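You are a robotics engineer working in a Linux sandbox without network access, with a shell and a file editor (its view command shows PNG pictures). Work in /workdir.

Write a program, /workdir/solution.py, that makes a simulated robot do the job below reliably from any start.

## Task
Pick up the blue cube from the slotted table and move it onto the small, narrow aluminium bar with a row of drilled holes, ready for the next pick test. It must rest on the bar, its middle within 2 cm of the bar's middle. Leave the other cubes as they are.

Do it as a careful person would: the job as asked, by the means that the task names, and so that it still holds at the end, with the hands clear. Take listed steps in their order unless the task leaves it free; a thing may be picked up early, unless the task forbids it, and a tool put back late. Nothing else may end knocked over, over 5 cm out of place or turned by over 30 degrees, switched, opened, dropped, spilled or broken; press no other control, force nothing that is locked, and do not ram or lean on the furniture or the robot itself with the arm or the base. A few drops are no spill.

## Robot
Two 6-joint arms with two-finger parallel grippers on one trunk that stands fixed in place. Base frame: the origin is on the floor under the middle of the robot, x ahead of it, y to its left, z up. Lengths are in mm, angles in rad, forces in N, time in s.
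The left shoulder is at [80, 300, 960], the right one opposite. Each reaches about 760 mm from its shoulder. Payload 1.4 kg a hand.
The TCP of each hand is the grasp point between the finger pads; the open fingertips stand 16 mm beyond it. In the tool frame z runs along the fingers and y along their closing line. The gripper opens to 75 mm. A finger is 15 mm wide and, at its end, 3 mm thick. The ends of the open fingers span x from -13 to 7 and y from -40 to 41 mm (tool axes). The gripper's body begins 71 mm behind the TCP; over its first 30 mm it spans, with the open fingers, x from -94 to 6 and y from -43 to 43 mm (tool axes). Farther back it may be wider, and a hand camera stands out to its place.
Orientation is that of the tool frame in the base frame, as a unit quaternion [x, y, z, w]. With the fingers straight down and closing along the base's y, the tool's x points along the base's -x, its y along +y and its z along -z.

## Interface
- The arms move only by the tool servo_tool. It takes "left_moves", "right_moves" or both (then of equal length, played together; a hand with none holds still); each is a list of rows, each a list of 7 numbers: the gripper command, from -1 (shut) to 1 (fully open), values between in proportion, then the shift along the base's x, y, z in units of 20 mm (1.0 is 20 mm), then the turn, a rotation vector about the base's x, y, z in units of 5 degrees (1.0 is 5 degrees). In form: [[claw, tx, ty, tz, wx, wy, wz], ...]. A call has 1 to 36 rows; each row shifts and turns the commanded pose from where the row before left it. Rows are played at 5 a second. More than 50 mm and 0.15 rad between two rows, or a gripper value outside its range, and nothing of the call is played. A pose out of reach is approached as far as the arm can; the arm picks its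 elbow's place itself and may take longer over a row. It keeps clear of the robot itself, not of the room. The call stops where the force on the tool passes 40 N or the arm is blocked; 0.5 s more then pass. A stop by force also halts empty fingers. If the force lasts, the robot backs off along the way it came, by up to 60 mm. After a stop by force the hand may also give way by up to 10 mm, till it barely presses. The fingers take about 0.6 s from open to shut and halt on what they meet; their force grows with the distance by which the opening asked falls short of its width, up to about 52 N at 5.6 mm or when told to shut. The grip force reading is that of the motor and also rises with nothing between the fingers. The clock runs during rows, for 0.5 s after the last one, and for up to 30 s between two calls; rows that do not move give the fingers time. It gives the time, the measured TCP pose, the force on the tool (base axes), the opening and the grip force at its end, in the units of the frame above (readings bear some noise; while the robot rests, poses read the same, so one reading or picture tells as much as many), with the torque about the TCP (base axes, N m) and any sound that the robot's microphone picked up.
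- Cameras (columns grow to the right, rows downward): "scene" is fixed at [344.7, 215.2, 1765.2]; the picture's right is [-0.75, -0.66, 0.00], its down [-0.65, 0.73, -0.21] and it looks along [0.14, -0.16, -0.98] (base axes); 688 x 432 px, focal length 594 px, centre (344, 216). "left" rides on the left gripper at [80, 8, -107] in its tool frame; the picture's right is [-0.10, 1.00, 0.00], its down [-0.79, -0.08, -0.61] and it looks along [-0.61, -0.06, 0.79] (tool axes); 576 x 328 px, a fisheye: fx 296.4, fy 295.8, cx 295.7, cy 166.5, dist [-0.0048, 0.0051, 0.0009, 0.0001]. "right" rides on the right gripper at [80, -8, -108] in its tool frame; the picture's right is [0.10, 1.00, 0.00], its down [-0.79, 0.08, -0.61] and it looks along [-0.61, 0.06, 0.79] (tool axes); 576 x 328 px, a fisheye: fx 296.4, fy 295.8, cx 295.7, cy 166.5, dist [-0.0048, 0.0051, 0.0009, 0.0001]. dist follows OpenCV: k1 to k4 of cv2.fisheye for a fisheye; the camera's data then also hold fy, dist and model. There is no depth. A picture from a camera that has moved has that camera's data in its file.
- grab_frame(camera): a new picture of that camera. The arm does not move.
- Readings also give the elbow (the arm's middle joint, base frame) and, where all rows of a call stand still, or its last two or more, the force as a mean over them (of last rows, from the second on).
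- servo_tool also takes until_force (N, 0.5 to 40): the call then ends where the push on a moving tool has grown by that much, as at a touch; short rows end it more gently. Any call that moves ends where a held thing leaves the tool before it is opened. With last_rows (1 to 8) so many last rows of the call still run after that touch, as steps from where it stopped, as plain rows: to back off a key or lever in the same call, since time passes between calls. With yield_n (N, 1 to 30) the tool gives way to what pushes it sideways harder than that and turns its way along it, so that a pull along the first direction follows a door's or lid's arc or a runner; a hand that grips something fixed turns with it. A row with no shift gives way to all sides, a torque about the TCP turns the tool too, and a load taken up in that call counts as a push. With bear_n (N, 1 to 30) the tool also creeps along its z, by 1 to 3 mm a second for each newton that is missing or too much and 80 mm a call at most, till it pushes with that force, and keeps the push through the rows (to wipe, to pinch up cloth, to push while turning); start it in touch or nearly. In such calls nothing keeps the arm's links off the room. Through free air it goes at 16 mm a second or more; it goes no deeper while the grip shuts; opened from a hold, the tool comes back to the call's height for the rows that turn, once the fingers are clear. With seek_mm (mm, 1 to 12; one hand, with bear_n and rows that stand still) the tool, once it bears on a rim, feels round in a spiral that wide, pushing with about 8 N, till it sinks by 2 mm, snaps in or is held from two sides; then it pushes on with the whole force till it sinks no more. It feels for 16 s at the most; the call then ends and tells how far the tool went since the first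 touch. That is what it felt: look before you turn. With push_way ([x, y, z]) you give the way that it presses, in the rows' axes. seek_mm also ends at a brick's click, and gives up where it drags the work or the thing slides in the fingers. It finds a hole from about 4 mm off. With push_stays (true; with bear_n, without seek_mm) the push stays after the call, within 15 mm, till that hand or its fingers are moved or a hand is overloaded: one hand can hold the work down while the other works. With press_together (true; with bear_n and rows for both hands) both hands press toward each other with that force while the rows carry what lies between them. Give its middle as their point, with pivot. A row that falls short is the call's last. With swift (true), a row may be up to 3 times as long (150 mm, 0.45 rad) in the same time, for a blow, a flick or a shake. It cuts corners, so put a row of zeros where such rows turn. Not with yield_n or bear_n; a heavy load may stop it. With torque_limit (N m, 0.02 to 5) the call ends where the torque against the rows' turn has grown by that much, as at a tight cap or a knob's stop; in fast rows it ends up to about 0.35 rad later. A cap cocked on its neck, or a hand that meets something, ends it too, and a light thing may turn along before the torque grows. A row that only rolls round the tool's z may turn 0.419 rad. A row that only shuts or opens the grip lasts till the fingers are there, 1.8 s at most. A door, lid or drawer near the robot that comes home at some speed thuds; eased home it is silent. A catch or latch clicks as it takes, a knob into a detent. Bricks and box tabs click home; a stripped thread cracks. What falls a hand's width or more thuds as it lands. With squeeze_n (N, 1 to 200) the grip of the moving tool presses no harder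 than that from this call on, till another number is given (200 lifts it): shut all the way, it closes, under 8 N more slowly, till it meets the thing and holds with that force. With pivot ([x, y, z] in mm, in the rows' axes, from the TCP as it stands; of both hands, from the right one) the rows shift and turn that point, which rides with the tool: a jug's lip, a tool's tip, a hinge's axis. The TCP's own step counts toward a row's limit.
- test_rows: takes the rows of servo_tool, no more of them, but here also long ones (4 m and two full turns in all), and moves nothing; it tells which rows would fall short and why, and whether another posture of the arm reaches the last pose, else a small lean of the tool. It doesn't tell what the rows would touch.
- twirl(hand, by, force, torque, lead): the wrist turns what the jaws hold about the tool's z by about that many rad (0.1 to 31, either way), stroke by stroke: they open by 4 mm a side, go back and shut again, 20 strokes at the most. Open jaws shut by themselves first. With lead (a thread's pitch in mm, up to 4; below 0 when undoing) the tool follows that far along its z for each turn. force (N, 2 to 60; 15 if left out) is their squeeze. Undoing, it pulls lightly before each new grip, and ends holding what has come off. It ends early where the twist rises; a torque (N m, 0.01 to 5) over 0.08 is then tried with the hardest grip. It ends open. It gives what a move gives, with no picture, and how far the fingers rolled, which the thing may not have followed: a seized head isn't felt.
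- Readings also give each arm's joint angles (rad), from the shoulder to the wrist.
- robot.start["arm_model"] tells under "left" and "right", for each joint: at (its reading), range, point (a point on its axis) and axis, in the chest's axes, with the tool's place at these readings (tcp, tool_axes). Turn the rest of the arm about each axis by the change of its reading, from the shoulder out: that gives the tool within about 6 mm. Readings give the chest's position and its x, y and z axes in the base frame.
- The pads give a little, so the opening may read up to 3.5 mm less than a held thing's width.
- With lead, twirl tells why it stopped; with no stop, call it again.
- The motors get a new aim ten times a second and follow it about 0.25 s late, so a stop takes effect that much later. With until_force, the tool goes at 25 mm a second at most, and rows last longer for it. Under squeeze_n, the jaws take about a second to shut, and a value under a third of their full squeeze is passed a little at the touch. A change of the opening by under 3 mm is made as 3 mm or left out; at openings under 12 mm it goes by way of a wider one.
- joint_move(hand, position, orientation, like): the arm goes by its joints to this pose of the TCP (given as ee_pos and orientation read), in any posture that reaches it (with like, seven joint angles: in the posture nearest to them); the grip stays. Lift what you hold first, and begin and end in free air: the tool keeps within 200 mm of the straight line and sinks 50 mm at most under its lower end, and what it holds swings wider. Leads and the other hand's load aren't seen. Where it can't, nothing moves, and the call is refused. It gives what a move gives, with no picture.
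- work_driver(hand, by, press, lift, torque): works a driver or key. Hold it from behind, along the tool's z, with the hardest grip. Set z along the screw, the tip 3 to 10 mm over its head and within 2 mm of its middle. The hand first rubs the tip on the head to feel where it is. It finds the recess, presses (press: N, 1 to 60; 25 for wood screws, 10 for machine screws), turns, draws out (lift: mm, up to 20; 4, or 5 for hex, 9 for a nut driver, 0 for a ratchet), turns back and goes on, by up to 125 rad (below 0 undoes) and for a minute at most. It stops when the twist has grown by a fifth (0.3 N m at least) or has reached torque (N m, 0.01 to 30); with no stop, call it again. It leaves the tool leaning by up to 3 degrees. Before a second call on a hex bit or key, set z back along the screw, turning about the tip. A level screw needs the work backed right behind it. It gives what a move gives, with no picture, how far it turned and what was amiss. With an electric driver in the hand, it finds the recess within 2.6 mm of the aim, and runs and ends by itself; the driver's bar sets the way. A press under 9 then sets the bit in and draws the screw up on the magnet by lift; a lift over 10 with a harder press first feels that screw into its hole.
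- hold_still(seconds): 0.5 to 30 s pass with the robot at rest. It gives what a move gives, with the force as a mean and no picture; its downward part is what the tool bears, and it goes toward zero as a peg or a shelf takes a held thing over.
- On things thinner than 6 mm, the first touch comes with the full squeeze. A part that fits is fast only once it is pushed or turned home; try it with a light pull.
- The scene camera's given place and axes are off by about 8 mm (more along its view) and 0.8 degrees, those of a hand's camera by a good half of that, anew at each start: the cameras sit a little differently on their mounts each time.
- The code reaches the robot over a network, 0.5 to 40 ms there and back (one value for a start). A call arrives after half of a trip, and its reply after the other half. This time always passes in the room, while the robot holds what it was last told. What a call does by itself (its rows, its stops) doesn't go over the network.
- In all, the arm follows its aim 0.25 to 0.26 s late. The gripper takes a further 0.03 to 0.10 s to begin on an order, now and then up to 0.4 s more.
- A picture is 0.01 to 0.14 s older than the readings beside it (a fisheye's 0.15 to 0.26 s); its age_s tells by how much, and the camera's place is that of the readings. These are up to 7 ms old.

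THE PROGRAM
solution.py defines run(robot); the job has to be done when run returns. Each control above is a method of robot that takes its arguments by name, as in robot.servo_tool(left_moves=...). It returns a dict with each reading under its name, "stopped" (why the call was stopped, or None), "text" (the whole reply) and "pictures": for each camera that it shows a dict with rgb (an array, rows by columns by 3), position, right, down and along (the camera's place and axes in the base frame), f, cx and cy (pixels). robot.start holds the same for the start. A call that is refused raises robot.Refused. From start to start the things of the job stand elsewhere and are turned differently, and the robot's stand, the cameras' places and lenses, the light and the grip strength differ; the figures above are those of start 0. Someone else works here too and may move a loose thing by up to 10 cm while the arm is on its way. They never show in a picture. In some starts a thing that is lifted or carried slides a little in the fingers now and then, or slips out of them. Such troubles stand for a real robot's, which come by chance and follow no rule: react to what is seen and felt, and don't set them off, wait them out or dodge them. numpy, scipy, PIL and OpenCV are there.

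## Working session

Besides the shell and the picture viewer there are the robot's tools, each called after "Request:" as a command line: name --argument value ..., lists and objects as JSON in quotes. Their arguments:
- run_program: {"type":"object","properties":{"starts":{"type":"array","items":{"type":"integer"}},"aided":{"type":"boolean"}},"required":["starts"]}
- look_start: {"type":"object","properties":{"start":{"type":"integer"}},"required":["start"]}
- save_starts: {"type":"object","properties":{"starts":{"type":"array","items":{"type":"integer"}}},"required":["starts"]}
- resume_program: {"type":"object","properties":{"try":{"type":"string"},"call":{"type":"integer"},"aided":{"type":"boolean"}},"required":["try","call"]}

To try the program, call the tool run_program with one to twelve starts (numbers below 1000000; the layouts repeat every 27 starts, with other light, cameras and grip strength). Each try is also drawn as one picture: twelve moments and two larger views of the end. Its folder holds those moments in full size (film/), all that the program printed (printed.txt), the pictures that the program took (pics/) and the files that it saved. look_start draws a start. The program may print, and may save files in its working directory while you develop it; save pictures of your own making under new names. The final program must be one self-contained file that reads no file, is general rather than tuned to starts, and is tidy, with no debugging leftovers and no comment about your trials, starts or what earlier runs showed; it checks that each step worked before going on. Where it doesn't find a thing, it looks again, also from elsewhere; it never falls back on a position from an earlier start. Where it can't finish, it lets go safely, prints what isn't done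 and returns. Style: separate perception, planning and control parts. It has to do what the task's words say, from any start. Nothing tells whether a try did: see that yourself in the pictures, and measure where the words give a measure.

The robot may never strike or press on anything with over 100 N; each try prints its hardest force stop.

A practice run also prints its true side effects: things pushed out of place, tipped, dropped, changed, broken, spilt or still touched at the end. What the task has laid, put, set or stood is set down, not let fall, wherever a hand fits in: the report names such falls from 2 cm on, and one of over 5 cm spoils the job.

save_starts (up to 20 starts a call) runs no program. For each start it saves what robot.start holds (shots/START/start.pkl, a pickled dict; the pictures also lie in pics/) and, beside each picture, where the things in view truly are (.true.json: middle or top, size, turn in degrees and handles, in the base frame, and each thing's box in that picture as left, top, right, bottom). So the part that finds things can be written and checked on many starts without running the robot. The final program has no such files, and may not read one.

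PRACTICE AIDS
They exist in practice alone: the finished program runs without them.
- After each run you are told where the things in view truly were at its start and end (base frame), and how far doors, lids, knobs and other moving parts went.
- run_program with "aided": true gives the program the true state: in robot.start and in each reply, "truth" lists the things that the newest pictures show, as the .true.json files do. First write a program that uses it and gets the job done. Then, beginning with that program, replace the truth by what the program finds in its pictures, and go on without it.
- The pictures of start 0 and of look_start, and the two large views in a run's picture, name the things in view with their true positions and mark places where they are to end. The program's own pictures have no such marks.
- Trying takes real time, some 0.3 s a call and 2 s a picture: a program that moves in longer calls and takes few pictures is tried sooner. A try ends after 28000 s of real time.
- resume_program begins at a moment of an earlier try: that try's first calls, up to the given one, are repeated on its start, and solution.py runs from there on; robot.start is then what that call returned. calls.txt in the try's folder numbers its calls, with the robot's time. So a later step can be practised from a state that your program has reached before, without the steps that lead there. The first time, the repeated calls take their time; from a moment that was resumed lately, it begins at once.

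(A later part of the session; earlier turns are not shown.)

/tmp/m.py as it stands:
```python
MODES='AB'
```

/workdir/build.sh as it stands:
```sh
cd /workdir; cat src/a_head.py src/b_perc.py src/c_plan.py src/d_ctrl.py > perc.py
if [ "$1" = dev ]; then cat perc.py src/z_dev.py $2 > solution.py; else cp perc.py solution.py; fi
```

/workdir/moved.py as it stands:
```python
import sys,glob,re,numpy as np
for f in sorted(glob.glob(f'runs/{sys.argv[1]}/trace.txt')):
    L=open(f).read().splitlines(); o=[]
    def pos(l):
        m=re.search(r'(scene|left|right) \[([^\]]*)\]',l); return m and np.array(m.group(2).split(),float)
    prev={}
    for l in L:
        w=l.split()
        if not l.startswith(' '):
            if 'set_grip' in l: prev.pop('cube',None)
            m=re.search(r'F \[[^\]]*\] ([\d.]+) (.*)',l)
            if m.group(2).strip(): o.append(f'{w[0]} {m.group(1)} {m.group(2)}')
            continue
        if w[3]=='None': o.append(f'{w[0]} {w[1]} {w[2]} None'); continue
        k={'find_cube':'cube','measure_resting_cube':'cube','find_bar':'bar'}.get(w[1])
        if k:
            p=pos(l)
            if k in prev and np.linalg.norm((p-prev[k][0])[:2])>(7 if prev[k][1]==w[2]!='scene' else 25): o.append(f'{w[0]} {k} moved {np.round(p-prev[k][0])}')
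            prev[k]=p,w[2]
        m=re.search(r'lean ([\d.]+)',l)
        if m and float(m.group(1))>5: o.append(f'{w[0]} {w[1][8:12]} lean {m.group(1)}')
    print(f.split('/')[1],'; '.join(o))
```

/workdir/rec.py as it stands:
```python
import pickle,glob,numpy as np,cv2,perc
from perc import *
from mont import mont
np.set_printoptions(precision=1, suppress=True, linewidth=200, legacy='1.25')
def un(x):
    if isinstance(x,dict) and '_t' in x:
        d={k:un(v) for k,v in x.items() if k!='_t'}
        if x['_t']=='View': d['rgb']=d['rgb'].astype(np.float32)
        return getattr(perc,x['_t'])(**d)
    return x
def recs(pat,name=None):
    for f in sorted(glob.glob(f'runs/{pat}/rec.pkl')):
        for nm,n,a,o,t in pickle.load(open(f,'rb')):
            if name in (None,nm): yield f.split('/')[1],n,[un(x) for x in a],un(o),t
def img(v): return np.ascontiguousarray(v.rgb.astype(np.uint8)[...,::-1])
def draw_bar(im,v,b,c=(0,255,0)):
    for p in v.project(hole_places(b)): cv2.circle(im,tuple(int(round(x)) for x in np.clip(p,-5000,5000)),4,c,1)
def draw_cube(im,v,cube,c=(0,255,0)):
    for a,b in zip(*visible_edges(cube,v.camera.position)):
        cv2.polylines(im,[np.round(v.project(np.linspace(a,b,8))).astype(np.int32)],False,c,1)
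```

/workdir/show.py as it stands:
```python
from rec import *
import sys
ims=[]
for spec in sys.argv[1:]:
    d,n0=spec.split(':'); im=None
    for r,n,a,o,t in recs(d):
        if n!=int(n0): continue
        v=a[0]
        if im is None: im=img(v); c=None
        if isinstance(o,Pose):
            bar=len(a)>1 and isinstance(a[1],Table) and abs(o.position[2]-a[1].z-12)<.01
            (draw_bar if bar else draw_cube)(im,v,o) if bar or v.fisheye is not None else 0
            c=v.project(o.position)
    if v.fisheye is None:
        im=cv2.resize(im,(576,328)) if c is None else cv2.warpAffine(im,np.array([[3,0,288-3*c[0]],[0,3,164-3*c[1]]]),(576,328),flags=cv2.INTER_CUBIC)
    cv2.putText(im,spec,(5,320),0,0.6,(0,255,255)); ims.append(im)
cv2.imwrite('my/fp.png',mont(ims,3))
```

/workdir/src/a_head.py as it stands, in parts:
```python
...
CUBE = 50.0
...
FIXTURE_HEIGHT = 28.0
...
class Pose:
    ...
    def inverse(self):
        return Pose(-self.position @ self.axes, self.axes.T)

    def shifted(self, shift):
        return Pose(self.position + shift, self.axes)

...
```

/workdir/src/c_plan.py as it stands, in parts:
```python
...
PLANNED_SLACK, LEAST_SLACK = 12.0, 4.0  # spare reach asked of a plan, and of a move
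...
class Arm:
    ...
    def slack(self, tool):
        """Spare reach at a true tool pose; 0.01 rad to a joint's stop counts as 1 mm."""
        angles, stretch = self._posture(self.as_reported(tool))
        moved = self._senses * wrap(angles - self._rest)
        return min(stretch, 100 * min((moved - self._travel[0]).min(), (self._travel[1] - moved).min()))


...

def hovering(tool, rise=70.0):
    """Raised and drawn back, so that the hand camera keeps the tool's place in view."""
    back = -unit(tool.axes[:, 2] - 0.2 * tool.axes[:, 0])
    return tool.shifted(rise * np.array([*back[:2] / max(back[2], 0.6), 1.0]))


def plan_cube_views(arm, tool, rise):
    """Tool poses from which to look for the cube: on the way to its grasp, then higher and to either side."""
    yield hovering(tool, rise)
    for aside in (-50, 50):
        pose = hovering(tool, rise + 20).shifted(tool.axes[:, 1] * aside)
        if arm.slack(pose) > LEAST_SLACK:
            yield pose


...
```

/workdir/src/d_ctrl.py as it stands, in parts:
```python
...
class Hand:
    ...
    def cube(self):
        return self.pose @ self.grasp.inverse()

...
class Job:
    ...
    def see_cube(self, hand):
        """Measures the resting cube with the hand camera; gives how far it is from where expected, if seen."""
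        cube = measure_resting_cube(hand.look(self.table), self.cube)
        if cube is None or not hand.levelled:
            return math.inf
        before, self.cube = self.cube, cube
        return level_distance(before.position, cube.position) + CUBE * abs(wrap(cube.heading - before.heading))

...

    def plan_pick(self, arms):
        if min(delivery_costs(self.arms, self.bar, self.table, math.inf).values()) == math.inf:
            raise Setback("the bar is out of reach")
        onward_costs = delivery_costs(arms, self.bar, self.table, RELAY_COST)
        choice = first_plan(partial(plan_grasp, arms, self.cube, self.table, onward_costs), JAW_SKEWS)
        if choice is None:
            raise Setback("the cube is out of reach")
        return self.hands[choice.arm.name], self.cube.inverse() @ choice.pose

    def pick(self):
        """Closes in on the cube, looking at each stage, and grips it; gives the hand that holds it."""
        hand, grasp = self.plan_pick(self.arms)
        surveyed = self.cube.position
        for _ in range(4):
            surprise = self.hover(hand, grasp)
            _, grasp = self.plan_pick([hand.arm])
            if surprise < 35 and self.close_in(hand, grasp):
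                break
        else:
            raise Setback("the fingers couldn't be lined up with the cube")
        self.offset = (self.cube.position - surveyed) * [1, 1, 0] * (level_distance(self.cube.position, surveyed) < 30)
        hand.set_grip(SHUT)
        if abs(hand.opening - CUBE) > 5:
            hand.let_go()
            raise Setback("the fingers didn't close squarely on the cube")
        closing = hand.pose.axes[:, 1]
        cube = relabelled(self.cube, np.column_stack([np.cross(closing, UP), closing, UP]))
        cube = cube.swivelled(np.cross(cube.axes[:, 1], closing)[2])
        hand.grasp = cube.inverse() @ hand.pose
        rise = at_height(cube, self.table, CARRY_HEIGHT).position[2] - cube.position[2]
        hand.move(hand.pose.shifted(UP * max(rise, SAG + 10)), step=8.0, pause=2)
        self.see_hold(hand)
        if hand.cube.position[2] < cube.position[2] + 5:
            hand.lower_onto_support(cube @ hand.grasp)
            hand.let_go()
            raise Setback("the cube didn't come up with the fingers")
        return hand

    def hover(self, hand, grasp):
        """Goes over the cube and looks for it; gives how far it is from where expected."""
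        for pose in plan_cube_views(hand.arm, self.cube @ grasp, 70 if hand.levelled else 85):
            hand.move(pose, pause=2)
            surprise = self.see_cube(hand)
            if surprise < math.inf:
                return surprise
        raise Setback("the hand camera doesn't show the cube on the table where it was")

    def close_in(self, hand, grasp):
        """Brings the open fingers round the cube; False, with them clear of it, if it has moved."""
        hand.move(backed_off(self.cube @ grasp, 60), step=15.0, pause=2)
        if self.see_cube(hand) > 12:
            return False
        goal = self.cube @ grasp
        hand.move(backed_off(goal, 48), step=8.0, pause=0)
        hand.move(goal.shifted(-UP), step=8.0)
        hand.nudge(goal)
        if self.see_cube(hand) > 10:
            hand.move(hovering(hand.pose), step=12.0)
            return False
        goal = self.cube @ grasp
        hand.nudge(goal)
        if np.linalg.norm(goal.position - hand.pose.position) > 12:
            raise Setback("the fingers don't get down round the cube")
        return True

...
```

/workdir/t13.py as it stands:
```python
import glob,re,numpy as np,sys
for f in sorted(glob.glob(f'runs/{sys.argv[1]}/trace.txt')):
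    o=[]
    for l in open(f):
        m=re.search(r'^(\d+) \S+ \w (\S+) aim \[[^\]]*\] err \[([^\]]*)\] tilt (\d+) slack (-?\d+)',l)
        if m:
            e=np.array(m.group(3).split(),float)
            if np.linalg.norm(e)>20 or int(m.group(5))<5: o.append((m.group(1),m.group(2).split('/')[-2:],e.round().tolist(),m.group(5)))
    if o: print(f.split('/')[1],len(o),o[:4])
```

```bash
cd /workdir && python moved.py '012*' | cut -c1-300; cut -c1-220 runs/012_start318/trace.txt | sed -n 18,70p; echo "MODES='DdC'" > /tmp/m.py; sh build.sh dev "src/y_inj.py /tmp/m.py"
```

```text
012_start300 
012_start301 
012_start302 21 find_bar right None; 21 find_bar right None; 22 find_bar scene None
012_start303 
012_start304 9 measure_resting_cube right None
012_start305 
012_start306 
012_start307 
012_start312 
012_start317 56 held lean 10.1; 58 held lean 9.1
012_start318 10 75.1  [('right hand out of reach, approached as far as the arm can', "row 3 (row 3: the arm can't take that pose from this posture; short by 14.0 mm and 0.052 rad)")]; 11 fit_slots right None; 11 cube moved [-22.  -7. -32.]; 30 held lean 12.3
012_start320 22 find_bar left None; 22 find_bar left None; 23 find_bar scene None
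13 23.5 r clear_hands/park/move aim [ 303.1 -417.5 1001.2] err [1.9 3.  7.8] tilt 6 slack 18 F [0.5, 0.6, -2.0] 75.1  
    14 fit_slots scene (array([-0.3,  0.4, -1.3]), 1290.0, 6.5)
    14 find_bar scene [556.5 177.5 853.5] 43 lean 0.0 true [552.0, 188.0, 856.0] 43.0 tilt 0 ERR [  4.5 -10.5  -2.5] -0.5 0.0s
    14 find_cube scene [ 666.5 -123.1  866.5] -17 lean 0.0 true [666.0, -111.0, 875.0] -17.0 tilt 0 ERR [  0.5 -12.1  -8.5] -0.4 0.1s
15 28.2 r pick/g/hover/move aim [559.6 -89.6 944.7] err [-0.2  0.3 14.2] tilt 54 slack 76 F [-4.9, -4.1, -1.8] 75.1  
    16 fit_slots right (array([-0.1, -0. , -1.2]), 109.8, -1.2)
    16 measure_resting_cube right [ 674.  -118.6  863.7] -18 lean 0.0 true [666.0, -111.0, 875.0] -17.0 tilt 0 ERR [  8.   -7.6 -11.3] -1.3 0.1s
17 30.3 r pick/close_in/move aim [ 620.5 -100.9  910.8] err [ 0.9  2.1 17.6] tilt 57 slack 57 F [-2.7, -1.9, 1.1] 75.1  
    18 fit_slots right (array([-0.1,  0.1,  0. ]), 72.3, 1.3)
    18 measure_resting_cube right [ 674.2 -118.7  864.8] -18 lean 0.0 true [666.0, -111.0, 875.0] -17.0 tilt 0 ERR [  8.2  -7.7 -10.2] -1.3 0.3s
19 31.7 r pick/close_in/move aim [ 630.3 -104.2  904.3] err [-1.4  1.4 14.4] tilt 57 slack 53 F [-9.2, -4.2, -0.4] 75.1  
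20 33.8 r pick/close_in/move aim [ 668.6 -116.9  877.2] err [-0.7  1.9 15.3] tilt 57 slack 33 F [-5.9, -3.1, -0.5] 75.1  
21 35.2 r pick/close_in/nudge aim [ 668.6 -118.7  864.2] err [ 3.2  4.3 20.6] tilt 57 slack 36 F [-1.9, 0.9, 2.0] 75.1  
22 36.1 r pick/close_in/nudge aim [ 665.3 -121.2  864.2] err [ 2.5  2.9 10. ] tilt 57 slack 40 F [2.4, 1.4, -0.1] 75.1  
    23 measure_resting_cube right [ 673.3 -116.7  865.5] -19 lean 0.0 true [666.0, -111.0, 875.0] -17.0 tilt 0 ERR [ 7.3 -5.7 -9.5] -1.9 0.3s
24 37.4 r pick/close_in/nudge aim [ 665.3 -117.6  869. ] err [0.9 0.2 4.3] tilt 57 slack 37 F [-2.4, -1.1, -0.3] 75.1  
25 38.5 r pick/close_in/nudge aim [ 665.3 -115.   874.6] err [ 1.9 -0.4  5. ] tilt 57 slack 35 F [-3.5, -1.6, -0.4] 75.1  
26 39.9 r pick/set_grip aim [ 665.3 -115.   874.6] err [1.9 0.  6.2] tilt 57 slack 35 F [-1.3, -2.0, -0.2] 49.2  
27 42.2 r pick/move aim [ 667.2 -115.   925.8] err [ 0.7 -0.1 -8. ] tilt 58 slack 25 F [0.3, -0.1, -2.3] 49.2  
    28 fit_slots right (array([0.4, 0.4, 1. ]), 65.4, 1.4)
    28 measure_held_cube right [ 671.5 -115.7  904.6] -17 lean 3.6 true [666.0, -113.0, 911.0] -18.0 tilt 1 ERR [ 5.5 -2.7 -6.4] 1.1 0.2s
29 48.1 r deliver/see_bar/carry/move aim [555.8 176.7 929. ] err [ 3.9 -1.1 11.2] tilt 65 slack 29 F [-3.4, -3.4, -1.7] 49.2  
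    30 fit_slots right (array([-0.5, -0.4, -0.6]), 67.1, -0.4)
    30 measure_held_cube right [563.6 179.4 927.2] 42 lean 12.3 true [557.0, 181.0, 934.0] 41.0 tilt 9 ERR [ 6.6 -1.6 -6.8] 0.9 0.1s
    30 find_bar right [558.2 185.2 853.5] 43 lean 0.0 true [552.0, 188.0, 856.0] 43.0 tilt 0 ERR [ 6.2 -2.8 -2.5] -0.5 0.0s
31 49.7 r deliver/see_bar/carry/move aim [553.2 180.5 923.9] err [ 5.6 -1.2 14.1] tilt 60 slack 12 F [5.7, 4.8, 0.9] 49.2  
    32 fit_slots right (array([-0.1, -0. ,  0.1]), 75.1, -1.1)
    32 measure_held_cube right [562.  182.5 922.8] 43 lean 4.9 true [556.0, 184.0, 931.0] 42.0 tilt 3 ERR [ 6.  -1.5 -8.2] 0.5 0.1s
    32 find_bar right [557.4 184.8 853.5] 43 lean 0.0 true [552.0, 188.0, 856.0] 43.0 tilt 0 ERR [ 5.4 -3.2 -2.5] -0.5 0.0s
33 51.0 r deliver/line_up/carry/move aim [552.  179.6 925.8] err [  2.6  -2.5 -12.7] tilt 62 slack 21 F [5.0, 4.7, -1.7] 49.2  
    34 fit_slots right (array([-0.3,  0.2, -0. ]), 51.4, 0.8)
    34 measure_held_cube right [557.8 180.5 897.3] 42 lean 3.2 true [552.0, 182.0, 905.0] 42.0 tilt 3 ERR [ 5.8 -1.5 -7.7] 0.5 0.1s
35 51.9 r deliver/set_down/lower_onto_support aim [550.3 180.9 920.8] err [ 4.5 -2.3 -8. ] tilt 62 slack 22 F [8.2, 6.6, 0.2] 49.2  
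36 52.7 r deliver/set_down/lower_onto_support aim [550.3 180.9 915.8] err [ 4.3 -2.4 -5.7] tilt 62 slack 23 F [7.4, 5.7, -0.5] 49.2  
37 53.4 r deliver/set_down/lower_onto_support aim [548.5 181.4 910.8] err [ 3.6 -1.3 -5. ] tilt 62 slack 26 F [7.2, 6.1, 0.1] 49.2  
38 54.1 r deliver/set_down/lower_onto_support aim [548.2 181.  905.8] err [ 3.5 -1.4 -4.4] tilt 62 slack 27 F [6.0, 5.6, -0.2] 49.2  
39 54.9 r deliver/set_down/lower_onto_support aim [548.2 180.9 902.8] err [ 3.1 -1.6 -4.6] tilt 62 slack 28 F [5.7, 5.2, -0.4] 49.2  
40 55.6 r deliver/set_down/lower_onto_support aim [548.2 180.9 899.8] err [ 3.3 -1.  -0.8] tilt 62 slack 28 F [0.7, 1.1, -0.2] 49.2  
41 56.3 r deliver/set_down/lower_onto_support aim [548.2 180.9 896.8] err [ 3.8 -1.   1.2] tilt 62 slack 29 F [4.7, 3.5, 0.1] 49.2  
42 58.5 r deliver/set_down/let_go/set_grip aim [548.2 180.9 896.8] err [ 2.9 -3.  -1.1] tilt 62 slack 29 F [-4.7, -3.6, -1.4] 75.1  
43 61.0 r clear_hands/park/move aim [483.3 114.3 954.2] err [5.4 1.8 2.9] tilt 61 slack 100 F [5.2, 4.4, 0.7] 75.1  
44 66.4 r clear_hands/park/move aim [ 303.1 -417.5 1002.6] err [3.6 4.7 9.6] tilt 6 slack 19 F [-3.8, 3.8, -2.7] 75.1  
    45 fit_slots scene (array([-0.3,  0.3, -1.3]), 1289.1, 5.6)
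    45 find_bar scene [557.5 178.1 854.4] 43 lean 0.0 true [552.0, 188.0, 856.0] 43.0 tilt 0 ERR [ 5.5 -9.9 -1.6] -0.4 0.0s
    45 find_cube scene [553.9 175.8 867.4] 41 lean 0.0 true [546.0, 183.0, 887.0] 42.0 tilt 0 ERR [  7.9  -7.2 -19.6] -0.7 0.1s
    45 find_cube scene [551.  173.2 879.4] 41 lean 0.0 true [546.0, 183.0, 887.0] 42.0 tilt 0 ERR [ 5.  -9.8 -7.6] -0.7 0.1s
```

Request:
run_program --starts '[324,325,326,332,335,336,337,338,339,340,342,347]' --aided true

```text
start 324: the program ran to its end; ended at 48 s after 38 calls; force stops 0; side effects: none; picture: runs/013_start324/film.png
truly, at the start (base frame, mm): blue cube middle [531.0, 14.0, 875.0], turned 177.0 degrees; drilled aluminium bar middle [605.0, 235.0, 856.0], turned -166.0 degrees; red cube middle [752.0, -174.0, 875.0], turned 68.0 degrees; white cube middle [827.0, -323.0, 875.0], turned 65.0 degrees
truly, at the end (base frame, mm): blue cube middle [606.0, 235.0, 887.0], turned -166.0 degrees; drilled aluminium bar middle [605.0, 235.0, 856.0], turned -166.0 degrees
mode d
inject bar [-15.6 -25.7   0. ] -0.0
Done: the blue cube rests on the bar, 0 mm from its middle.

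start 325: the program ran to its end; ended at 49 s after 38 calls; force stops 0; side effects: none; picture: runs/013_start325/film.png
truly, at the start (base frame, mm): blue cube middle [487.0, -149.0, 875.0], turned -35.0 degrees; drilled aluminium bar middle [395.0, 21.0, 856.0], turned 147.0 degrees; red cube middle [702.0, -224.0, 875.0], turned 68.0 degrees; white cube middle [777.0, -373.0, 875.0], turned 65.0 degrees
truly, at the end (base frame, mm): blue cube middle [397.0, 20.0, 887.0], turned -32.0 degrees; drilled aluminium bar middle [395.0, 21.0, 856.0], turned 147.0 degrees
mode d
inject bar [-4.3 43.1  0. ] -0.24142864639493633
Done: the blue cube rests on the bar, 3 mm from its middle.

start 326: the program ran to its end; ended at 60 s after 47 calls; force stops 0; side effects: none; picture: runs/013_start326/film.png
truly, at the start (base frame, mm): blue cube middle [588.0, 51.0, 875.0], turned 129.0 degrees; drilled aluminium bar middle [452.0, 95.0, 856.0], turned 141.0 degrees; red cube middle [752.0, -174.0, 875.0], turned 68.0 degrees; white cube middle [827.0, -323.0, 875.0], turned 65.0 degrees
truly, at the end (base frame, mm): blue cube middle [454.0, 94.0, 887.0], turned 141.0 degrees; drilled aluminium bar middle [452.0, 95.0, 856.0], turned 141.0 degrees
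mode C
inject cube [ 18.6 -17.4   0. ] -0.04523054626756062
Done: the blue cube rests on the bar, 2 mm from its middle.

start 332: the program ran to its end; ended at 65 s after 48 calls; force stops 0; side effects: none; picture: runs/013_start332/film.png
truly, at the start (base frame, mm): blue cube middle [517.0, -18.0, 875.0], turned 97.0 degrees; drilled aluminium bar middle [386.0, 95.0, 856.0], turned -120.0 degrees; red cube middle [702.0, -124.0, 875.0], turned 68.0 degrees; white cube middle [777.0, -273.0, 875.0], turned 65.0 degrees
truly, at the end (base frame, mm): blue cube middle [386.0, 95.0, 887.0], turned 151.0 degrees; drilled aluminium bar middle [386.0, 95.0, 856.0], turned -120.0 degrees
mode C
inject cube [-25.3 -20.3   0. ] -0.28591196327039403
Done: the blue cube rests on the bar, 1 mm from its middle.

start 335: the program ran to its end; ended at 52 s after 41 calls; force stops 0; side effects: none; picture: runs/013_start335/film.png
truly, at the start (base frame, mm): blue cube middle [536.0, -42.0, 875.0], turned -153.0 degrees; drilled aluminium bar middle [395.0, 61.0, 856.0], turned 147.0 degrees; red cube middle [702.0, -224.0, 875.0], turned 68.0 degrees; white cube middle [777.0, -373.0, 875.0], turned 65.0 degrees
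truly, at the end (base frame, mm): blue cube middle [395.0, 62.0, 887.0], turned -122.0 degrees; drilled aluminium bar middle [395.0, 61.0, 856.0], turned 147.0 degrees
mode D
inject bar [61.9 34.7  0. ] -0.0
Done: the blue cube rests on the bar, 1 mm from its middle.

start 336: the program ran to its end; ended at 52 s after 40 calls; force stops 0; side effects: none; picture: runs/013_start336/film.png
truly, at the start (base frame, mm): blue cube middle [562.0, -112.0, 875.0], turned 109.0 degrees; drilled aluminium bar middle [582.0, 24.0, 856.0], turned -24.0 degrees; red cube middle [752.0, -174.0, 875.0], turned 68.0 degrees; white cube middle [827.0, -323.0, 875.0], turned 65.0 degrees
truly, at the end (base frame, mm): blue cube middle [583.0, 25.0, 887.0], turned 128.0 degrees; drilled aluminium bar middle [582.0, 24.0, 856.0], turned -24.0 degrees
mode d
inject bar [14.9  5.3  0. ] -0.0
Done: the blue cube rests on the bar, 2 mm from its middle.

start 337: the program ran to its end; ended at 52 s after 39 calls; force stops 0; side effects: none; picture: runs/013_start337/film.png
truly, at the start (base frame, mm): blue cube middle [536.0, -66.0, 875.0], turned -117.0 degrees; drilled aluminium bar middle [504.0, 94.0, 856.0], turned -178.0 degrees; red cube middle [752.0, -124.0, 875.0], turned 68.0 degrees; white cube middle [827.0, -273.0, 875.0], turned 65.0 degrees
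truly, at the end (base frame, mm): blue cube middle [505.0, 92.0, 887.0], turned -88.0 degrees; drilled aluminium bar middle [504.0, 94.0, 856.0], turned -178.0 degrees
mode d
inject bar [-28.4  27.    0. ] -0.0
Done: the blue cube rests on the bar, 2 mm from its middle.

start 338: the program ran to its end; ended at 52 s after 38 calls; force stops 0; side effects: none; picture: runs/013_start338/film.png
truly, at the start (base frame, mm): blue cube middle [415.0, -121.0, 875.0], turned -44.0 degrees; drilled aluminium bar middle [527.0, 131.0, 856.0], turned -161.0 degrees; red cube middle [702.0, -224.0, 875.0], turned 68.0 degrees; white cube middle [777.0, -373.0, 875.0], turned 65.0 degrees
truly, at the end (base frame, mm): blue cube middle [528.0, 129.0, 887.0], turned 19.0 degrees; drilled aluminium bar middle [527.0, 131.0, 856.0], turned -161.0 degrees
mode D
inject bar [-17.5  70.    0. ] -0.3377983720036743
Done: the blue cube rests on the bar, 2 mm from its middle.

start 339: the program ran to its end; ended at 53 s after 38 calls; force stops 0; side effects: none; picture: runs/013_start339/film.png
truly, at the start (base frame, mm): blue cube middle [480.0, -204.0, 875.0], turned -115.0 degrees; drilled aluminium bar middle [659.0, 89.0, 856.0], turned -113.0 degrees; red cube middle [802.0, -174.0, 875.0], turned 68.0 degrees
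truly, at the end (base frame, mm): blue cube middle [660.0, 88.0, 887.0], turned -111.0 degrees; drilled aluminium bar middle [659.0, 89.0, 856.0], turned -113.0 degrees
mode D
inject bar [-34.7  59.5   0. ] -0.0
Done: the blue cube rests on the bar, 3 mm from its middle.

start 340: the program ran to its end; ended at 71 s after 45 calls; force stops 0; side effects: none; picture: runs/013_start340/film.png
truly, at the start (base frame, mm): blue cube middle [581.0, -313.0, 875.0], turned 156.0 degrees; drilled aluminium bar middle [519.0, 154.0, 856.0], turned 37.0 degrees; red cube middle [802.0, -224.0, 875.0], turned 68.0 degrees
truly, at the end (base frame, mm): blue cube middle [521.0, 156.0, 887.0], turned -143.0 degrees; drilled aluminium bar middle [519.0, 154.0, 856.0], turned 37.0 degrees
mode C
inject cube [-40.5  68.    0. ] 0.0635343148570604
Done: the blue cube rests on the bar, 3 mm from its middle.

start 342: the program ran to its end; ended at 65 s after 48 calls; force stops 0; side effects: none; picture: runs/013_start342/film.png
truly, at the start (base frame, mm): blue cube middle [584.0, -289.0, 875.0], turned 27.0 degrees; drilled aluminium bar middle [388.0, 84.0, 856.0], turned 80.0 degrees; red cube middle [702.0, -124.0, 875.0], turned 68.0 degrees; white cube middle [777.0, -273.0, 875.0], turned 65.0 degrees
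truly, at the end (base frame, mm): blue cube middle [391.0, 84.0, 887.0], turned 80.0 degrees; drilled aluminium bar middle [388.0, 84.0, 856.0], turned 80.0 degrees
mode C
inject cube [-49.9  15.4   0. ] -0.42394581488951577
Done: the blue cube rests on the bar, 2 mm from its middle.

start 347: the program ran to its end; ended at 56 s after 45 calls; force stops 0; side effects: none; picture: runs/013_start347/film.png
truly, at the start (base frame, mm): blue cube middle [636.0, -1.0, 875.0], turned -10.0 degrees; drilled aluminium bar middle [669.0, 102.0, 856.0], turned -59.0 degrees; red cube middle [802.0, -124.0, 875.0], turned 68.0 degrees
truly, at the end (base frame, mm): blue cube middle [670.0, 102.0, 887.0], turned -28.0 degrees; drilled aluminium bar middle [668.0, 102.0, 856.0], turned -58.0 degrees
mode d
inject bar [-26.9  35.3   0. ] 0.0
Done: the blue cube rests on the bar, 2 mm from its middle.
```

```bash
cd /workdir && cut -c1-330 runs/012_start318/trace.txt | sed -n 5,18p; python moved.py '013*' | cut -c1-300; python t13.py '01[23]*'; grep -c let_go runs/008_start10[12]/trace.txt runs/009_start2{09,10}/trace.txt; grep "lower_onto" runs/008_start102/trace.txt | tail -2
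```

```text
    5 fit_slots scene (array([-0.3,  0.4, -1.3]), 1289.4, 5.9)
    5 find_bar scene [557.2 178.  854.1] 43 lean 0.0 true [552.0, 188.0, 856.0] 43.0 tilt 0 ERR [  5.2 -10.   -1.9] -0.5 0.5s
    5 find_cube scene [ 667.1 -122.6  867.1] -17 lean 0.0 true [666.0, -111.0, 875.0] -17.0 tilt 0 ERR [  1.1 -11.6  -7.9] -0.5 0.1s
6 13.2 r pick/g/hover/move aim [535.8 -81.3 964.1] err [-2.3 -2.6 -0.8] tilt 57 slack 81 F [-3.9, -3.6, -1.6] 75.1  
    7 fit_slots right (array([ 0.2, -2.4, -1.7]), 106.3, -7.2)
    7 measure_resting_cube right [ 675.3 -119.4  864. ] -19 lean 0.0 true [666.0, -111.0, 875.0] -17.0 tilt 0 ERR [  9.3  -8.4 -11. ] -1.6 0.1s
8 16.1 r pick/close_in/move aim [ 562.5 -138.1  917.4] err [-1.6  0.8  3.8] tilt 35 slack 55 F [-4.2, -1.8, -0.7] 75.1  
    9 fit_slots right (array([ 0.1, -0. ,  1.4]), 115.5, 0.8)
    9 measure_resting_cube right [ 672.8 -117.4  865.6] -18 lean 0.0 true [666.0, -111.0, 875.0] -17.0 tilt 0 ERR [ 6.8 -6.4 -9.4] -0.7 0.1s
10 17.6 r pick/g/hover/move aim [602.8 -95.  939. ] err [-11.8 -10.6 -16.1] tilt 35 slack -16 F [5.1, 2.3, -1.1] 75.1  [('right hand out of reach, approached as far as the arm can', "row 3 (row 3: the arm can't take that pose from this posture; short by 14.0 mm and 0.052 rad)")]
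    11 fit_slots right None
    11 measure_resting_cube right [ 650.8 -124.1  833.4] -18 lean 4.1 true [666.0, -111.0, 875.0] -17.0 tilt 0 ERR [-15.2 -13.1 -41.6] -0.6 0.3s
12 19.4 r clear_hands/park/move aim [559.8 -97.5 953.4] err [4.  2.  1.4] tilt 33 slack 8 F [8.0, 3.1, 0.5] 75.1  
13 23.5 r clear_hands/park/move aim [ 303.1 -417.5 1001.2] err [1.9 3.  7.8] tilt 6 slack 18 F [0.5, 0.6, -2.0] 75.1  
013_start324 
013_start325 
013_start326 26 find_bar left None; 26 find_bar left None; 27 find_bar scene None
013_start332 13 cube moved [ 8. -8.  0.]; 26 find_bar right None; 26 find_bar right None; 27 find_bar scene None
013_start335 19 find_bar right None; 19 find_bar right None
013_start336 
013_start337 17 find_bar left None; 17 find_bar left None; 18 find_bar scene None
013_start338 19 find_bar left None
013_start339 
013_start340 13 cube moved [-12.  92.  -1.]; 15 74.9  [('right hand out of reach, approached as far as the arm can', 'row 2 (row 2: joint 4 at its end (1 is at the shoulder); short by 7.0 mm and 0.035 rad)')]
013_start342 
013_start347 17 find_bar left None; 17 find_bar left None; 18 find_bar scene None; 20 find_bar left None
012_start318 2 [('10', ['hover', 'move'], [-12.0, -11.0, -16.0], '-16'), ('21', ['close_in', 'nudge'], [3.0, 4.0, 21.0], '36')]
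013_start340 2 [('6', ['hover', 'move'], [-1.0, -0.0, 2.0], '-0'), ('15', ['hover', 'move'], [-42.0, -13.0, 2.0], '-48')]
runs/008_start101/trace.txt:2
runs/008_start102/trace.txt:2
runs/009_start209/trace.txt:2
runs/009_start210/trace.txt:1
62 79.2 l deliver/set_down/lower_onto_support aim [552.4 187.8 881.1] err [0.8 0.1 9.4] tilt 30 slack 78 F [1.0, -0.6, 2.3] 49.0  
63 80.0 l deliver/set_down/lower_onto_support aim [552.4 187.8 878.1] err [ 1.  -0.2 11.9] tilt 30 slack 79 F [1.2, 0.0, 6.3] 49.0  
```

```bash
cd /workdir && python - <<'E'
def sub(f,a,b):
    s=open(f).read(); assert s.count(a)==1,(f,a,s.count(a)); open(f,'w').write(s.replace(a,b))
H,P,C,D='src/a_head.py','src/b_perc.py','src/c_plan.py','src/d_ctrl.py'
sub(C,'def hovering(tool, rise=70.0):','def hovering(tool, rise=85.0):')
sub(C,'''def plan_cube_views(arm, tool, rise):
    """Tool poses from which to look for the cube: on the way to its grasp, then higher and to either side."""
    yield hovering(tool, rise)
    for aside in (-50, 50):
        pose = hovering(tool, rise + 20).shifted(tool.axes[:, 1] * aside)
        if arm.slack(pose) > LEAST_SLACK:
            yield pose
''','''def plan_cube_views(arm, tool):
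    """Poses from which to look for the cube: on the way to the tool's pose on it, then to either side."""
    poses = (hovering(tool).shifted(tool.axes[:, 1] * aside) for aside in (0, -50, 50))
    return [pose for pose in poses if arm.slack(pose) >= LEAST_SLACK]
''')
sub(D,'''    def plan_pick(self, arms):
''','''    def plan_pick(self, arms):
        """Which of these arms takes the cube best, and the tool's pose for that."""
''')
sub(D,'''        return self.hands[choice.arm.name], self.cube.inverse() @ choice.pose
''','''        return choice
''')
sub(D,'''        hand, grasp = self.plan_pick(self.arms)
''','''        hand = self.hands[self.plan_pick(self.arms).arm.name]
''')
sub(D,'''            surprise = self.hover(hand, grasp)
            _, grasp = self.plan_pick([hand.arm])
            if surprise < 35 and self.close_in(hand, grasp):
''','''            if self.hover(hand) < 35 and self.close_in(hand):
''')
sub(D,'def hover(self, hand, grasp):','def hover(self, hand):')
sub(D,'plan_cube_views(hand.arm, self.cube @ grasp, 70 if hand.levelled else 85)','plan_cube_views(hand.arm, self.plan_pick([hand.arm]).pose)')
sub(D,'''    def close_in(self, hand, grasp):
        """Brings the open fingers round the cube; False, with them clear of it, if it has moved."""
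''','''    def close_in(self, hand):
        """Brings the open fingers round the cube; False, with them clear of it, if it has moved."""
        grasp = self.cube.inverse() @ self.plan_pick([hand.arm]).pose
''')
sub(D,'''        if cube is None or not hand.levelled:
''','''        if cube is None or not hand.levelled or not 10 < cube.position[2] - self.table.z < CUBE + FIXTURE_HEIGHT:
''')
E
echo "MODES='EEGF'" > /tmp/m.py; sh build.sh dev "src/y_inj.py /tmp/m.py"
```

```text
(no output)
```

Request:
run_program --starts '[351,352,353,359,362,363,366,367,369,371,372,374]' --aided true

```text
start 351: the program ran to its end; ended at 49 s after 39 calls; force stops 0; side effects: none; picture: runs/014_start351/film.png
truly, at the start (base frame, mm): blue cube middle [531.0, 14.0, 875.0], turned 177.0 degrees; drilled aluminium bar middle [605.0, 235.0, 856.0], turned -166.0 degrees; red cube middle [752.0, -174.0, 875.0], turned 68.0 degrees; white cube middle [827.0, -323.0, 875.0], turned 65.0 degrees
truly, at the end (base frame, mm): blue cube middle [608.0, 233.0, 887.0], turned -169.0 degrees; drilled aluminium bar middle [605.0, 235.0, 856.0], turned -166.0 degrees
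mode F
Done: the blue cube rests on the bar, 3 mm from its middle.

start 352: the program ran to its end; ended at 72 s after 54 calls; force stops 0; side effects: none; picture: runs/014_start352/film.png
truly, at the start (base frame, mm): blue cube middle [487.0, -149.0, 875.0], turned -35.0 degrees; drilled aluminium bar middle [395.0, 21.0, 856.0], turned 147.0 degrees; red cube middle [702.0, -224.0, 875.0], turned 68.0 degrees; white cube middle [777.0, -373.0, 875.0], turned 65.0 degrees
truly, at the end (base frame, mm): blue cube middle [395.0, 21.0, 887.0], turned -32.0 degrees; drilled aluminium bar middle [394.0, 22.0, 856.0], turned 147.0 degrees
mode E
inject slip 0.8907125784715297
Setback: the cube slipped out of the fingers.
Done: the blue cube rests on the bar, 3 mm from its middle.

start 353: the program ran to its end; ended at 70 s after 52 calls; force stops 0; side effects: none; picture: runs/014_start353/film.png
truly, at the start (base frame, mm): blue cube middle [588.0, 51.0, 875.0], turned 129.0 degrees; drilled aluminium bar middle [452.0, 95.0, 856.0], turned 141.0 degrees; red cube middle [752.0, -174.0, 875.0], turned 68.0 degrees; white cube middle [827.0, -323.0, 875.0], turned 65.0 degrees
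truly, at the end (base frame, mm): blue cube middle [451.0, 95.0, 887.0], turned 45.0 degrees; drilled aluminium bar middle [452.0, 95.0, 856.0], turned 141.0 degrees
mode E
inject slip 0.3774703045344442
Setback: the cube slipped out of the fingers.
Done: the blue cube rests on the bar, 2 mm from its middle.

start 359: the program ran to its end; ended at 74 s after 52 calls; force stops 0; side effects: none; picture: runs/014_start359/film.png
truly, at the start (base frame, mm): blue cube middle [517.0, -18.0, 875.0], turned 97.0 degrees; drilled aluminium bar middle [386.0, 95.0, 856.0], turned -120.0 degrees; red cube middle [702.0, -124.0, 875.0], turned 68.0 degrees; white cube middle [777.0, -273.0, 875.0], turned 65.0 degrees
truly, at the end (base frame, mm): blue cube middle [387.0, 96.0, 887.0], turned 151.0 degrees; drilled aluminium bar middle [386.0, 95.0, 856.0], turned -120.0 degrees
mode E
inject slip 0.4650409461359737
Setback: the cube slipped out of the fingers.
Done: the blue cube rests on the bar, 2 mm from its middle.

start 362: the program ran to its end; ended at 84 s after 67 calls; force stops 0; side effects: none; picture: runs/014_start362/film.png
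truly, at the start (base frame, mm): blue cube middle [536.0, -42.0, 875.0], turned -153.0 degrees; drilled aluminium bar middle [395.0, 61.0, 856.0], turned 147.0 degrees; red cube middle [702.0, -224.0, 875.0], turned 68.0 degrees; white cube middle [777.0, -373.0, 875.0], turned 65.0 degrees
truly, at the end (base frame, mm): blue cube middle [396.0, 62.0, 887.0], turned -123.0 degrees; drilled aluminium bar middle [395.0, 61.0, 856.0], turned 147.0 degrees
mode G
Setback: injected.
Done: the blue cube rests on the bar, 1 mm from its middle.

start 363: the program ran to its end; ended at 71 s after 51 calls; force stops 0; side effects: none; picture: runs/014_start363/film.png
truly, at the start (base frame, mm): blue cube middle [562.0, -112.0, 875.0], turned 109.0 degrees; drilled aluminium bar middle [582.0, 24.0, 856.0], turned -24.0 degrees; red cube middle [752.0, -174.0, 875.0], turned 68.0 degrees; white cube middle [827.0, -323.0, 875.0], turned 65.0 degrees
truly, at the end (base frame, mm): blue cube middle [582.0, 23.0, 887.0], turned -143.0 degrees; drilled aluminium bar middle [582.0, 24.0, 856.0], turned -24.0 degrees
mode E
inject slip 0.23131842281126247
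Setback: the cube slipped out of the fingers.
Done: the blue cube rests on the bar, 2 mm from its middle.

start 366: the program ran to its end; ended at 91 s after 70 calls; force stops 0; side effects: none; picture: runs/014_start366/film.png
truly, at the start (base frame, mm): blue cube middle [480.0, -204.0, 875.0], turned -115.0 degrees; drilled aluminium bar middle [659.0, 89.0, 856.0], turned -113.0 degrees; red cube middle [802.0, -174.0, 875.0], turned 68.0 degrees
truly, at the end (base frame, mm): blue cube middle [662.0, 89.0, 887.0], turned -113.0 degrees; drilled aluminium bar middle [659.0, 89.0, 856.0], turned -113.0 degrees
mode G
Setback: injected.
Done: the blue cube rests on the bar, 3 mm from its middle.

start 367: the program ran to its end; ended at 79 s after 55 calls; force stops 0; side effects: none; picture: runs/014_start367/film.png
truly, at the start (base frame, mm): blue cube middle [581.0, -313.0, 875.0], turned 156.0 degrees; drilled aluminium bar middle [519.0, 154.0, 856.0], turned 37.0 degrees; red cube middle [802.0, -224.0, 875.0], turned 68.0 degrees
truly, at the end (base frame, mm): blue cube middle [522.0, 157.0, 887.0], turned -134.0 degrees; drilled aluminium bar middle [519.0, 154.0, 856.0], turned 37.0 degrees
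mode E
inject slip 0.8257783081878203
Setback: the cube slipped out of the fingers.
Done: the blue cube rests on the bar, 5 mm from its middle.

start 369: the program ran to its end; ended at 57 s after 42 calls; force stops 0; side effects: none; picture: runs/014_start369/film.png
truly, at the start (base frame, mm): blue cube middle [584.0, -289.0, 875.0], turned 27.0 degrees; drilled aluminium bar middle [388.0, 84.0, 856.0], turned 80.0 degrees; red cube middle [702.0, -124.0, 875.0], turned 68.0 degrees; white cube middle [777.0, -273.0, 875.0], turned 65.0 degrees
truly, at the end (base frame, mm): blue cube middle [389.0, 85.0, 887.0], turned 80.0 degrees; drilled aluminium bar middle [388.0, 84.0, 856.0], turned 80.0 degrees
mode F
Done: the blue cube rests on the bar, 5 mm from its middle.

start 371: the program ran to its end; ended at 109 s after 80 calls; force stops 0; side effects: none; picture: runs/014_start371/film.png
truly, at the start (base frame, mm): blue cube middle [637.0, -116.0, 875.0], turned -32.0 degrees; drilled aluminium bar middle [577.0, 283.0, 856.0], turned 112.0 degrees; red cube middle [752.0, -124.0, 875.0], turned 68.0 degrees; white cube middle [827.0, -273.0, 875.0], turned 65.0 degrees
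truly, at the end (base frame, mm): blue cube middle [577.0, 283.0, 887.0], turned 22.0 degrees; drilled aluminium bar middle [577.0, 283.0, 856.0], turned 112.0 degrees
mode E
inject slip 0.8123866035772788
Setback: the cube slipped out of the fingers.
Done: the blue cube rests on the bar, 1 mm from its middle.

start 372: the program ran to its end; ended at 94 s after 75 calls; force stops 0; side effects: none; picture: runs/014_start372/film.png
truly, at the start (base frame, mm): blue cube middle [666.0, -111.0, 875.0], turned -17.0 degrees; drilled aluminium bar middle [552.0, 188.0, 856.0], turned 43.0 degrees; red cube middle [702.0, -224.0, 875.0], turned 68.0 degrees; white cube middle [777.0, -373.0, 875.0], turned 65.0 degrees
truly, at the end (base frame, mm): blue cube middle [553.0, 189.0, 887.0], turned 43.0 degrees; drilled aluminium bar middle [552.0, 188.0, 856.0], turned 43.0 degrees
mode G
Setback: injected.
Done: the blue cube rests on the bar, 1 mm from its middle.

start 374: the program ran to its end; ended at 77 s after 57 calls; force stops 0; side effects: none; picture: runs/014_start374/film.png
truly, at the start (base frame, mm): blue cube middle [636.0, -1.0, 875.0], turned -10.0 degrees; drilled aluminium bar middle [669.0, 102.0, 856.0], turned -59.0 degrees; red cube middle [802.0, -124.0, 875.0], turned 68.0 degrees
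truly, at the end (base frame, mm): blue cube middle [667.0, 103.0, 887.0], turned -20.0 degrees; drilled aluminium bar middle [669.0, 102.0, 856.0], turned -59.0 degrees
mode E
inject slip 0.38779335418246486
Setback: the cube slipped out of the fingers.
Done: the blue cube rests on the bar, 3 mm from its middle.
```

```bash
cd /workdir && python moved.py '014*' | cut -c1-300; python t13.py '014*'; cut -c1-200 runs/014_start351/trace.txt | sed -n 12,34p; cut -c1-200 runs/014_start369/trace.txt | sed -n 14,30p
```

```text
014_start351 
014_start352 
014_start353 25 rest lean 17.3; 27 rest lean 17.5; 31 rest lean 16.9; 34 held lean 16.4
014_start359 
014_start362 
014_start363 
014_start366 
014_start367 
014_start369 19 held lean 16.5; 19 find_bar right None; 19 find_bar right None; 20 find_bar scene None; 22 held lean 14.9
014_start371 
014_start372 
014_start374 26 rest lean 17.8; 28 rest lean 18.5; 31 rest lean 18.1; 35 held lean 16.5; 38 held lean 5.6; 40 held lean 5.7; 42 held lean 5.7
014_start374 1 [('36', ['carry', 'move'], [-5.0, 2.0, -21.0], '44')]
    9 fit_slots left (array([-0. , -0. , -0.8]), 104.5, -1.2)
    9 measure_resting_cube left [528.6   4.6 878.3] -4 lean 0.0 true [531.0, 14.0, 875.0] 177.0 tilt 0 ERR [-2.4 -9.4  3.3] -0.7 0.3s
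10 17.6 l pick/close_in/move aim [496.3  -1.5 923.5] err [-4.1 -0.3  2.3] tilt 40 slack 61 F [-4.0, 3.9, -0.3] 75.0  
11 19.7 l pick/close_in/move aim [526.7   4.2 885.7] err [-4.2  0.5  2.9] tilt 40 slack 57 F [-4.7, 2.9, 0.2] 75.0  
12 20.6 l pick/close_in/nudge aim [530.8   4.2 885.7] err [-2.4 -0.9  3.9] tilt 40 slack 54 F [-4.4, 3.1, -1.3] 75.0  
    13 fit_slots left (array([ 0. , -0. , -0.1]), 59.6, -0.2)
    13 measure_resting_cube left [526.5   4.3 879.2] -3 lean 0.0 true [531.0, 14.0, 875.0] 177.0 tilt 0 ERR [-4.5 -9.7  4.2] 0.2 0.1s
14 22.0 l pick/set_grip aim [530.8   4.2 885.7] err [-0.9 -1.6  3.5] tilt 40 slack 54 F [-2.2, 0.8, -0.3] 50.4  
15 24.1 l pick/move aim [529.9   2.6 933.3] err [ -4.    2.  -16.4] tilt 41 slack 40 F [-0.5, 0.3, -2.3] 50.4  
    16 fit_slots left (array([0. , 0.1, 0.2]), 88.9, -0.7)
    16 measure_held_cube left [521.    5.3 906. ] 11 lean 1.8 true [525.0, 14.0, 902.0] -174.0 tilt 2 ERR [-4.  -8.7  4. ] 4.5 0.3s
17 25.3 l deliver/see_bar/carry/move aim [525.    4.1 934.1] err [ -2.9   2.  -11.1] tilt 39 slack 37 F [-4.7, 5.6, -3.7] 50.4  
18 29.6 l deliver/see_bar/carry/move aim [603.7 224.8 934.2] err [-6.1  0.5 -8.3] tilt 40 slack 71 F [-3.3, 0.1, -1.1] 50.4  
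    19 fit_slots left (array([-0.1, -0. , -0.5]), 100.7, 2.3)
    19 measure_held_cube left [592.9 225.8 917.2] 14 lean 0.9 true [595.0, 229.0, 913.0] -170.0 tilt 1 ERR [-2.1 -3.2  4.2] 4.0 0.3s
    19 find_bar left [602.3 229.9 866.3] 15 lean 0.0 true [605.0, 235.0, 856.0] -166.0 tilt 0 ERR [-2.7 -5.1 10.3] 0.6 0.0s
20 31.1 l deliver/see_bar/carry/move aim [606.2 229.1 932.1] err [-3.3 -0.2  1.2] tilt 40 slack 67 F [-6.0, 1.4, -1.7] 50.3  
    21 fit_slots left (array([ 0. ,  0. , -0.1]), 106.8, 0.5)
    21 measure_held_cube left [598.  228.7 925.1] 14 lean 0.2 true [600.0, 232.0, 921.0] -170.0 tilt 1 ERR [-2.  -3.3  4.1] 4.4 0.3s
    21 find_bar left [602.4 230.1 866.3] 14 lean 0.0 true [605.0, 235.0, 856.0] -166.0 tilt 0 ERR [-2.6 -4.9 10.3] 0.2 0.0s
22 32.7 l deliver/line_up/carry/move aim [606.8 229.6 931.6] err [-3.7 -0.3  1.7] tilt 40 slack 67 F [-5.6, 0.1, -1.3] 50.3  
    23 fit_slots left (array([-0.,  0.,  0.]), 106.8, -0.0)
    23 measure_held_cube left [598.  229.2 925.2] 14 lean 0.4 true [600.0, 233.0, 921.0] -170.0 tilt 1 ERR [-2.  -3.8  4.2] 4.3 0.3s
10 16.5 r pick/close_in/move aim [ 566.2 -303.9  911.9] err [-1.5 -2.9  3.6] tilt 35 slack 62 F [4.8, -0.5, 2.3] 75.0  
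11 18.6 r pick/close_in/move aim [ 587.  -286.   871.6] err [-3.9 -0.8  2.4] tilt 35 slack 59 F [-0.2, 0.1, 0.1] 75.0  
12 19.5 r pick/close_in/nudge aim [ 591.  -286.   871.6] err [-1.4  0.2  3.5] tilt 35 slack 55 F [-6.2, -0.2, -0.6] 75.0  
    13 fit_slots right (array([0.1, 0. , 0. ]), 71.3, 0.1)
    13 measure_resting_cube right [ 586.3 -286.9  858.2] 26 lean 0.0 true [584.0, -289.0, 875.0] 27.0 tilt 0 ERR [  2.3   2.1 -16.8] -0.7 0.3s
14 20.9 r pick/close_in/nudge aim [ 587.8 -286.   871.6] err [0.8 0.3 1.8] tilt 35 slack 58 F [2.6, -0.7, 1.9] 75.0  
15 22.2 r pick/set_grip aim [ 587.8 -286.   871.6] err [0.3 0.1 0.9] tilt 35 slack 58 F [4.6, -1.4, 1.3] 49.1  
16 24.3 r pick/move aim [ 588.1 -285.9  917. ] err [ -2.8   0.3 -12.5] tilt 35 slack 45 F [0.8, -0.4, -3.2] 49.1  
    17 fit_slots right (array([-0.1,  0.1,  0. ]), 102.8, -0.4)
    17 measure_held_cube right [ 581.5 -288.4  889.9] 41 lean 1.1 true [579.0, -290.0, 907.0] 40.0 tilt 1 ERR [  2.5   1.6 -17.1] 0.7 0.3s
18 31.9 r deliver/see_bar/carry/move aim [391.5  90.6 917. ] err [ 1.  -2.9  2.5] tilt 35 slack 66 F [-7.2, -7.0, -2.0] 49.1  
    19 fit_slots right (array([ 0. , -0.2, -0. ]), 116.3, 0.1)
    19 measure_held_cube right [390.1  77.8 905.3] 80 lean 16.5 true [390.0, 86.0, 922.0] 80.0 tilt 1 ERR [  0.1  -8.2 -16.7] 0.5 0.3s
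    19 find_bar right None true [388.0, 84.0, 856.0] 80.0 tilt 0 0.0s
    19 find_bar right None true [388.0, 84.0, 856.0] 80.0 tilt 0 0.7s
    20 fit_slots scene (array([ 0.3, -0. ,  1.8]), 1035.6, 14.3)
    20 find_bar scene None true [388.0, 84.0, 856.0] 80.0 tilt 0 0.6s
```

```bash
cd /workdir && cut -c1-200 runs/014_start369/trace.txt | sed -n 31,45p; python show.py 014_start369:19 014_start369:22 005_start11:17 005_start11:19 006_start18:21 014_start374:40
```

```text
21 36.0 r deliver/see_bar/carry/move aim [471.6  82.3 919.4] err [-3.5 -3.1 -1.8] tilt 52 slack 67 F [-5.1, -3.5, -0.9] 49.1  
    22 fit_slots right (array([-0.1,  0.6,  0.3]), 79.1, 0.4)
    22 measure_held_cube right [467.1  74.7 902.8] 80 lean 14.9 true [464.0, 78.0, 919.0] 80.0 tilt 15 ERR [  3.1  -3.3 -16.2] 0.3 0.1s
    22 find_bar right [390.2  79.1 845.7] 80 lean 0.0 true [388.0, 84.0, 856.0] 80.0 tilt 0 ERR [  2.2  -4.9 -10.3] -0.1 0.0s
23 38.4 r deliver/see_bar/carry/move aim [391.1  83.6 916.6] err [ 1.  -2.2 -8.6] tilt 36 slack 74 F [1.8, 1.2, -2.6] 49.1  
    24 fit_slots right (array([ 0.1, -0.5, -0.3]), 103.4, -1.4)
    24 measure_held_cube right [391.1  76.8 892.9] 80 lean 0.7 true [390.0, 80.0, 909.0] 79.0 tilt 0 ERR [  1.1  -3.2 -16.1] 0.6 0.1s
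    24 find_bar right [389.2  79.8 845.7] 80 lean 0.0 true [388.0, 84.0, 856.0] 80.0 tilt 0 ERR [  1.2  -4.2 -10.3] 0.1 0.0s
25 39.7 r deliver/line_up/carry/move aim [390.1  84.4 917.5] err [ 0.1 -4.5 -7.9] tilt 36 slack 73 F [-0.7, -0.8, -2.3] 49.1  
    26 fit_slots right (array([-0.1, -0.1, -0.1]), 106.3, 0.0)
    26 measure_held_cube right [389.1  75.4 894.5] 80 lean 0.6 true [388.0, 78.0, 911.0] 79.0 tilt 1 ERR [  1.1  -2.6 -16.5] 0.6 0.1s
27 40.9 r deliver/line_up/nudge aim [390.1  88.8 917.5] err [ 0.6 -3.6 -1.8] tilt 36 slack 71 F [-1.1, -1.9, -0.5] 49.1  
28 41.6 r deliver/set_down/lower_onto_support aim [389.7  88.1 912.5] err [ 0.8 -2.4  1.3] tilt 36 slack 73 F [6.1, 3.7, 1.6] 49.1  
29 42.4 r deliver/set_down/lower_onto_support aim [389.7  88.1 907.5] err [ 1.5 -3.3  2.1] tilt 36 slack 75 F [5.1, 4.5, 1.6] 49.1  
30 43.1 r deliver/set_down/lower_onto_support aim [389.1  87.7 902.5] err [ 1.1 -2.9  2.1] tilt 36 slack 78 F [2.8, 1.8, 0.4] 49.1  
```

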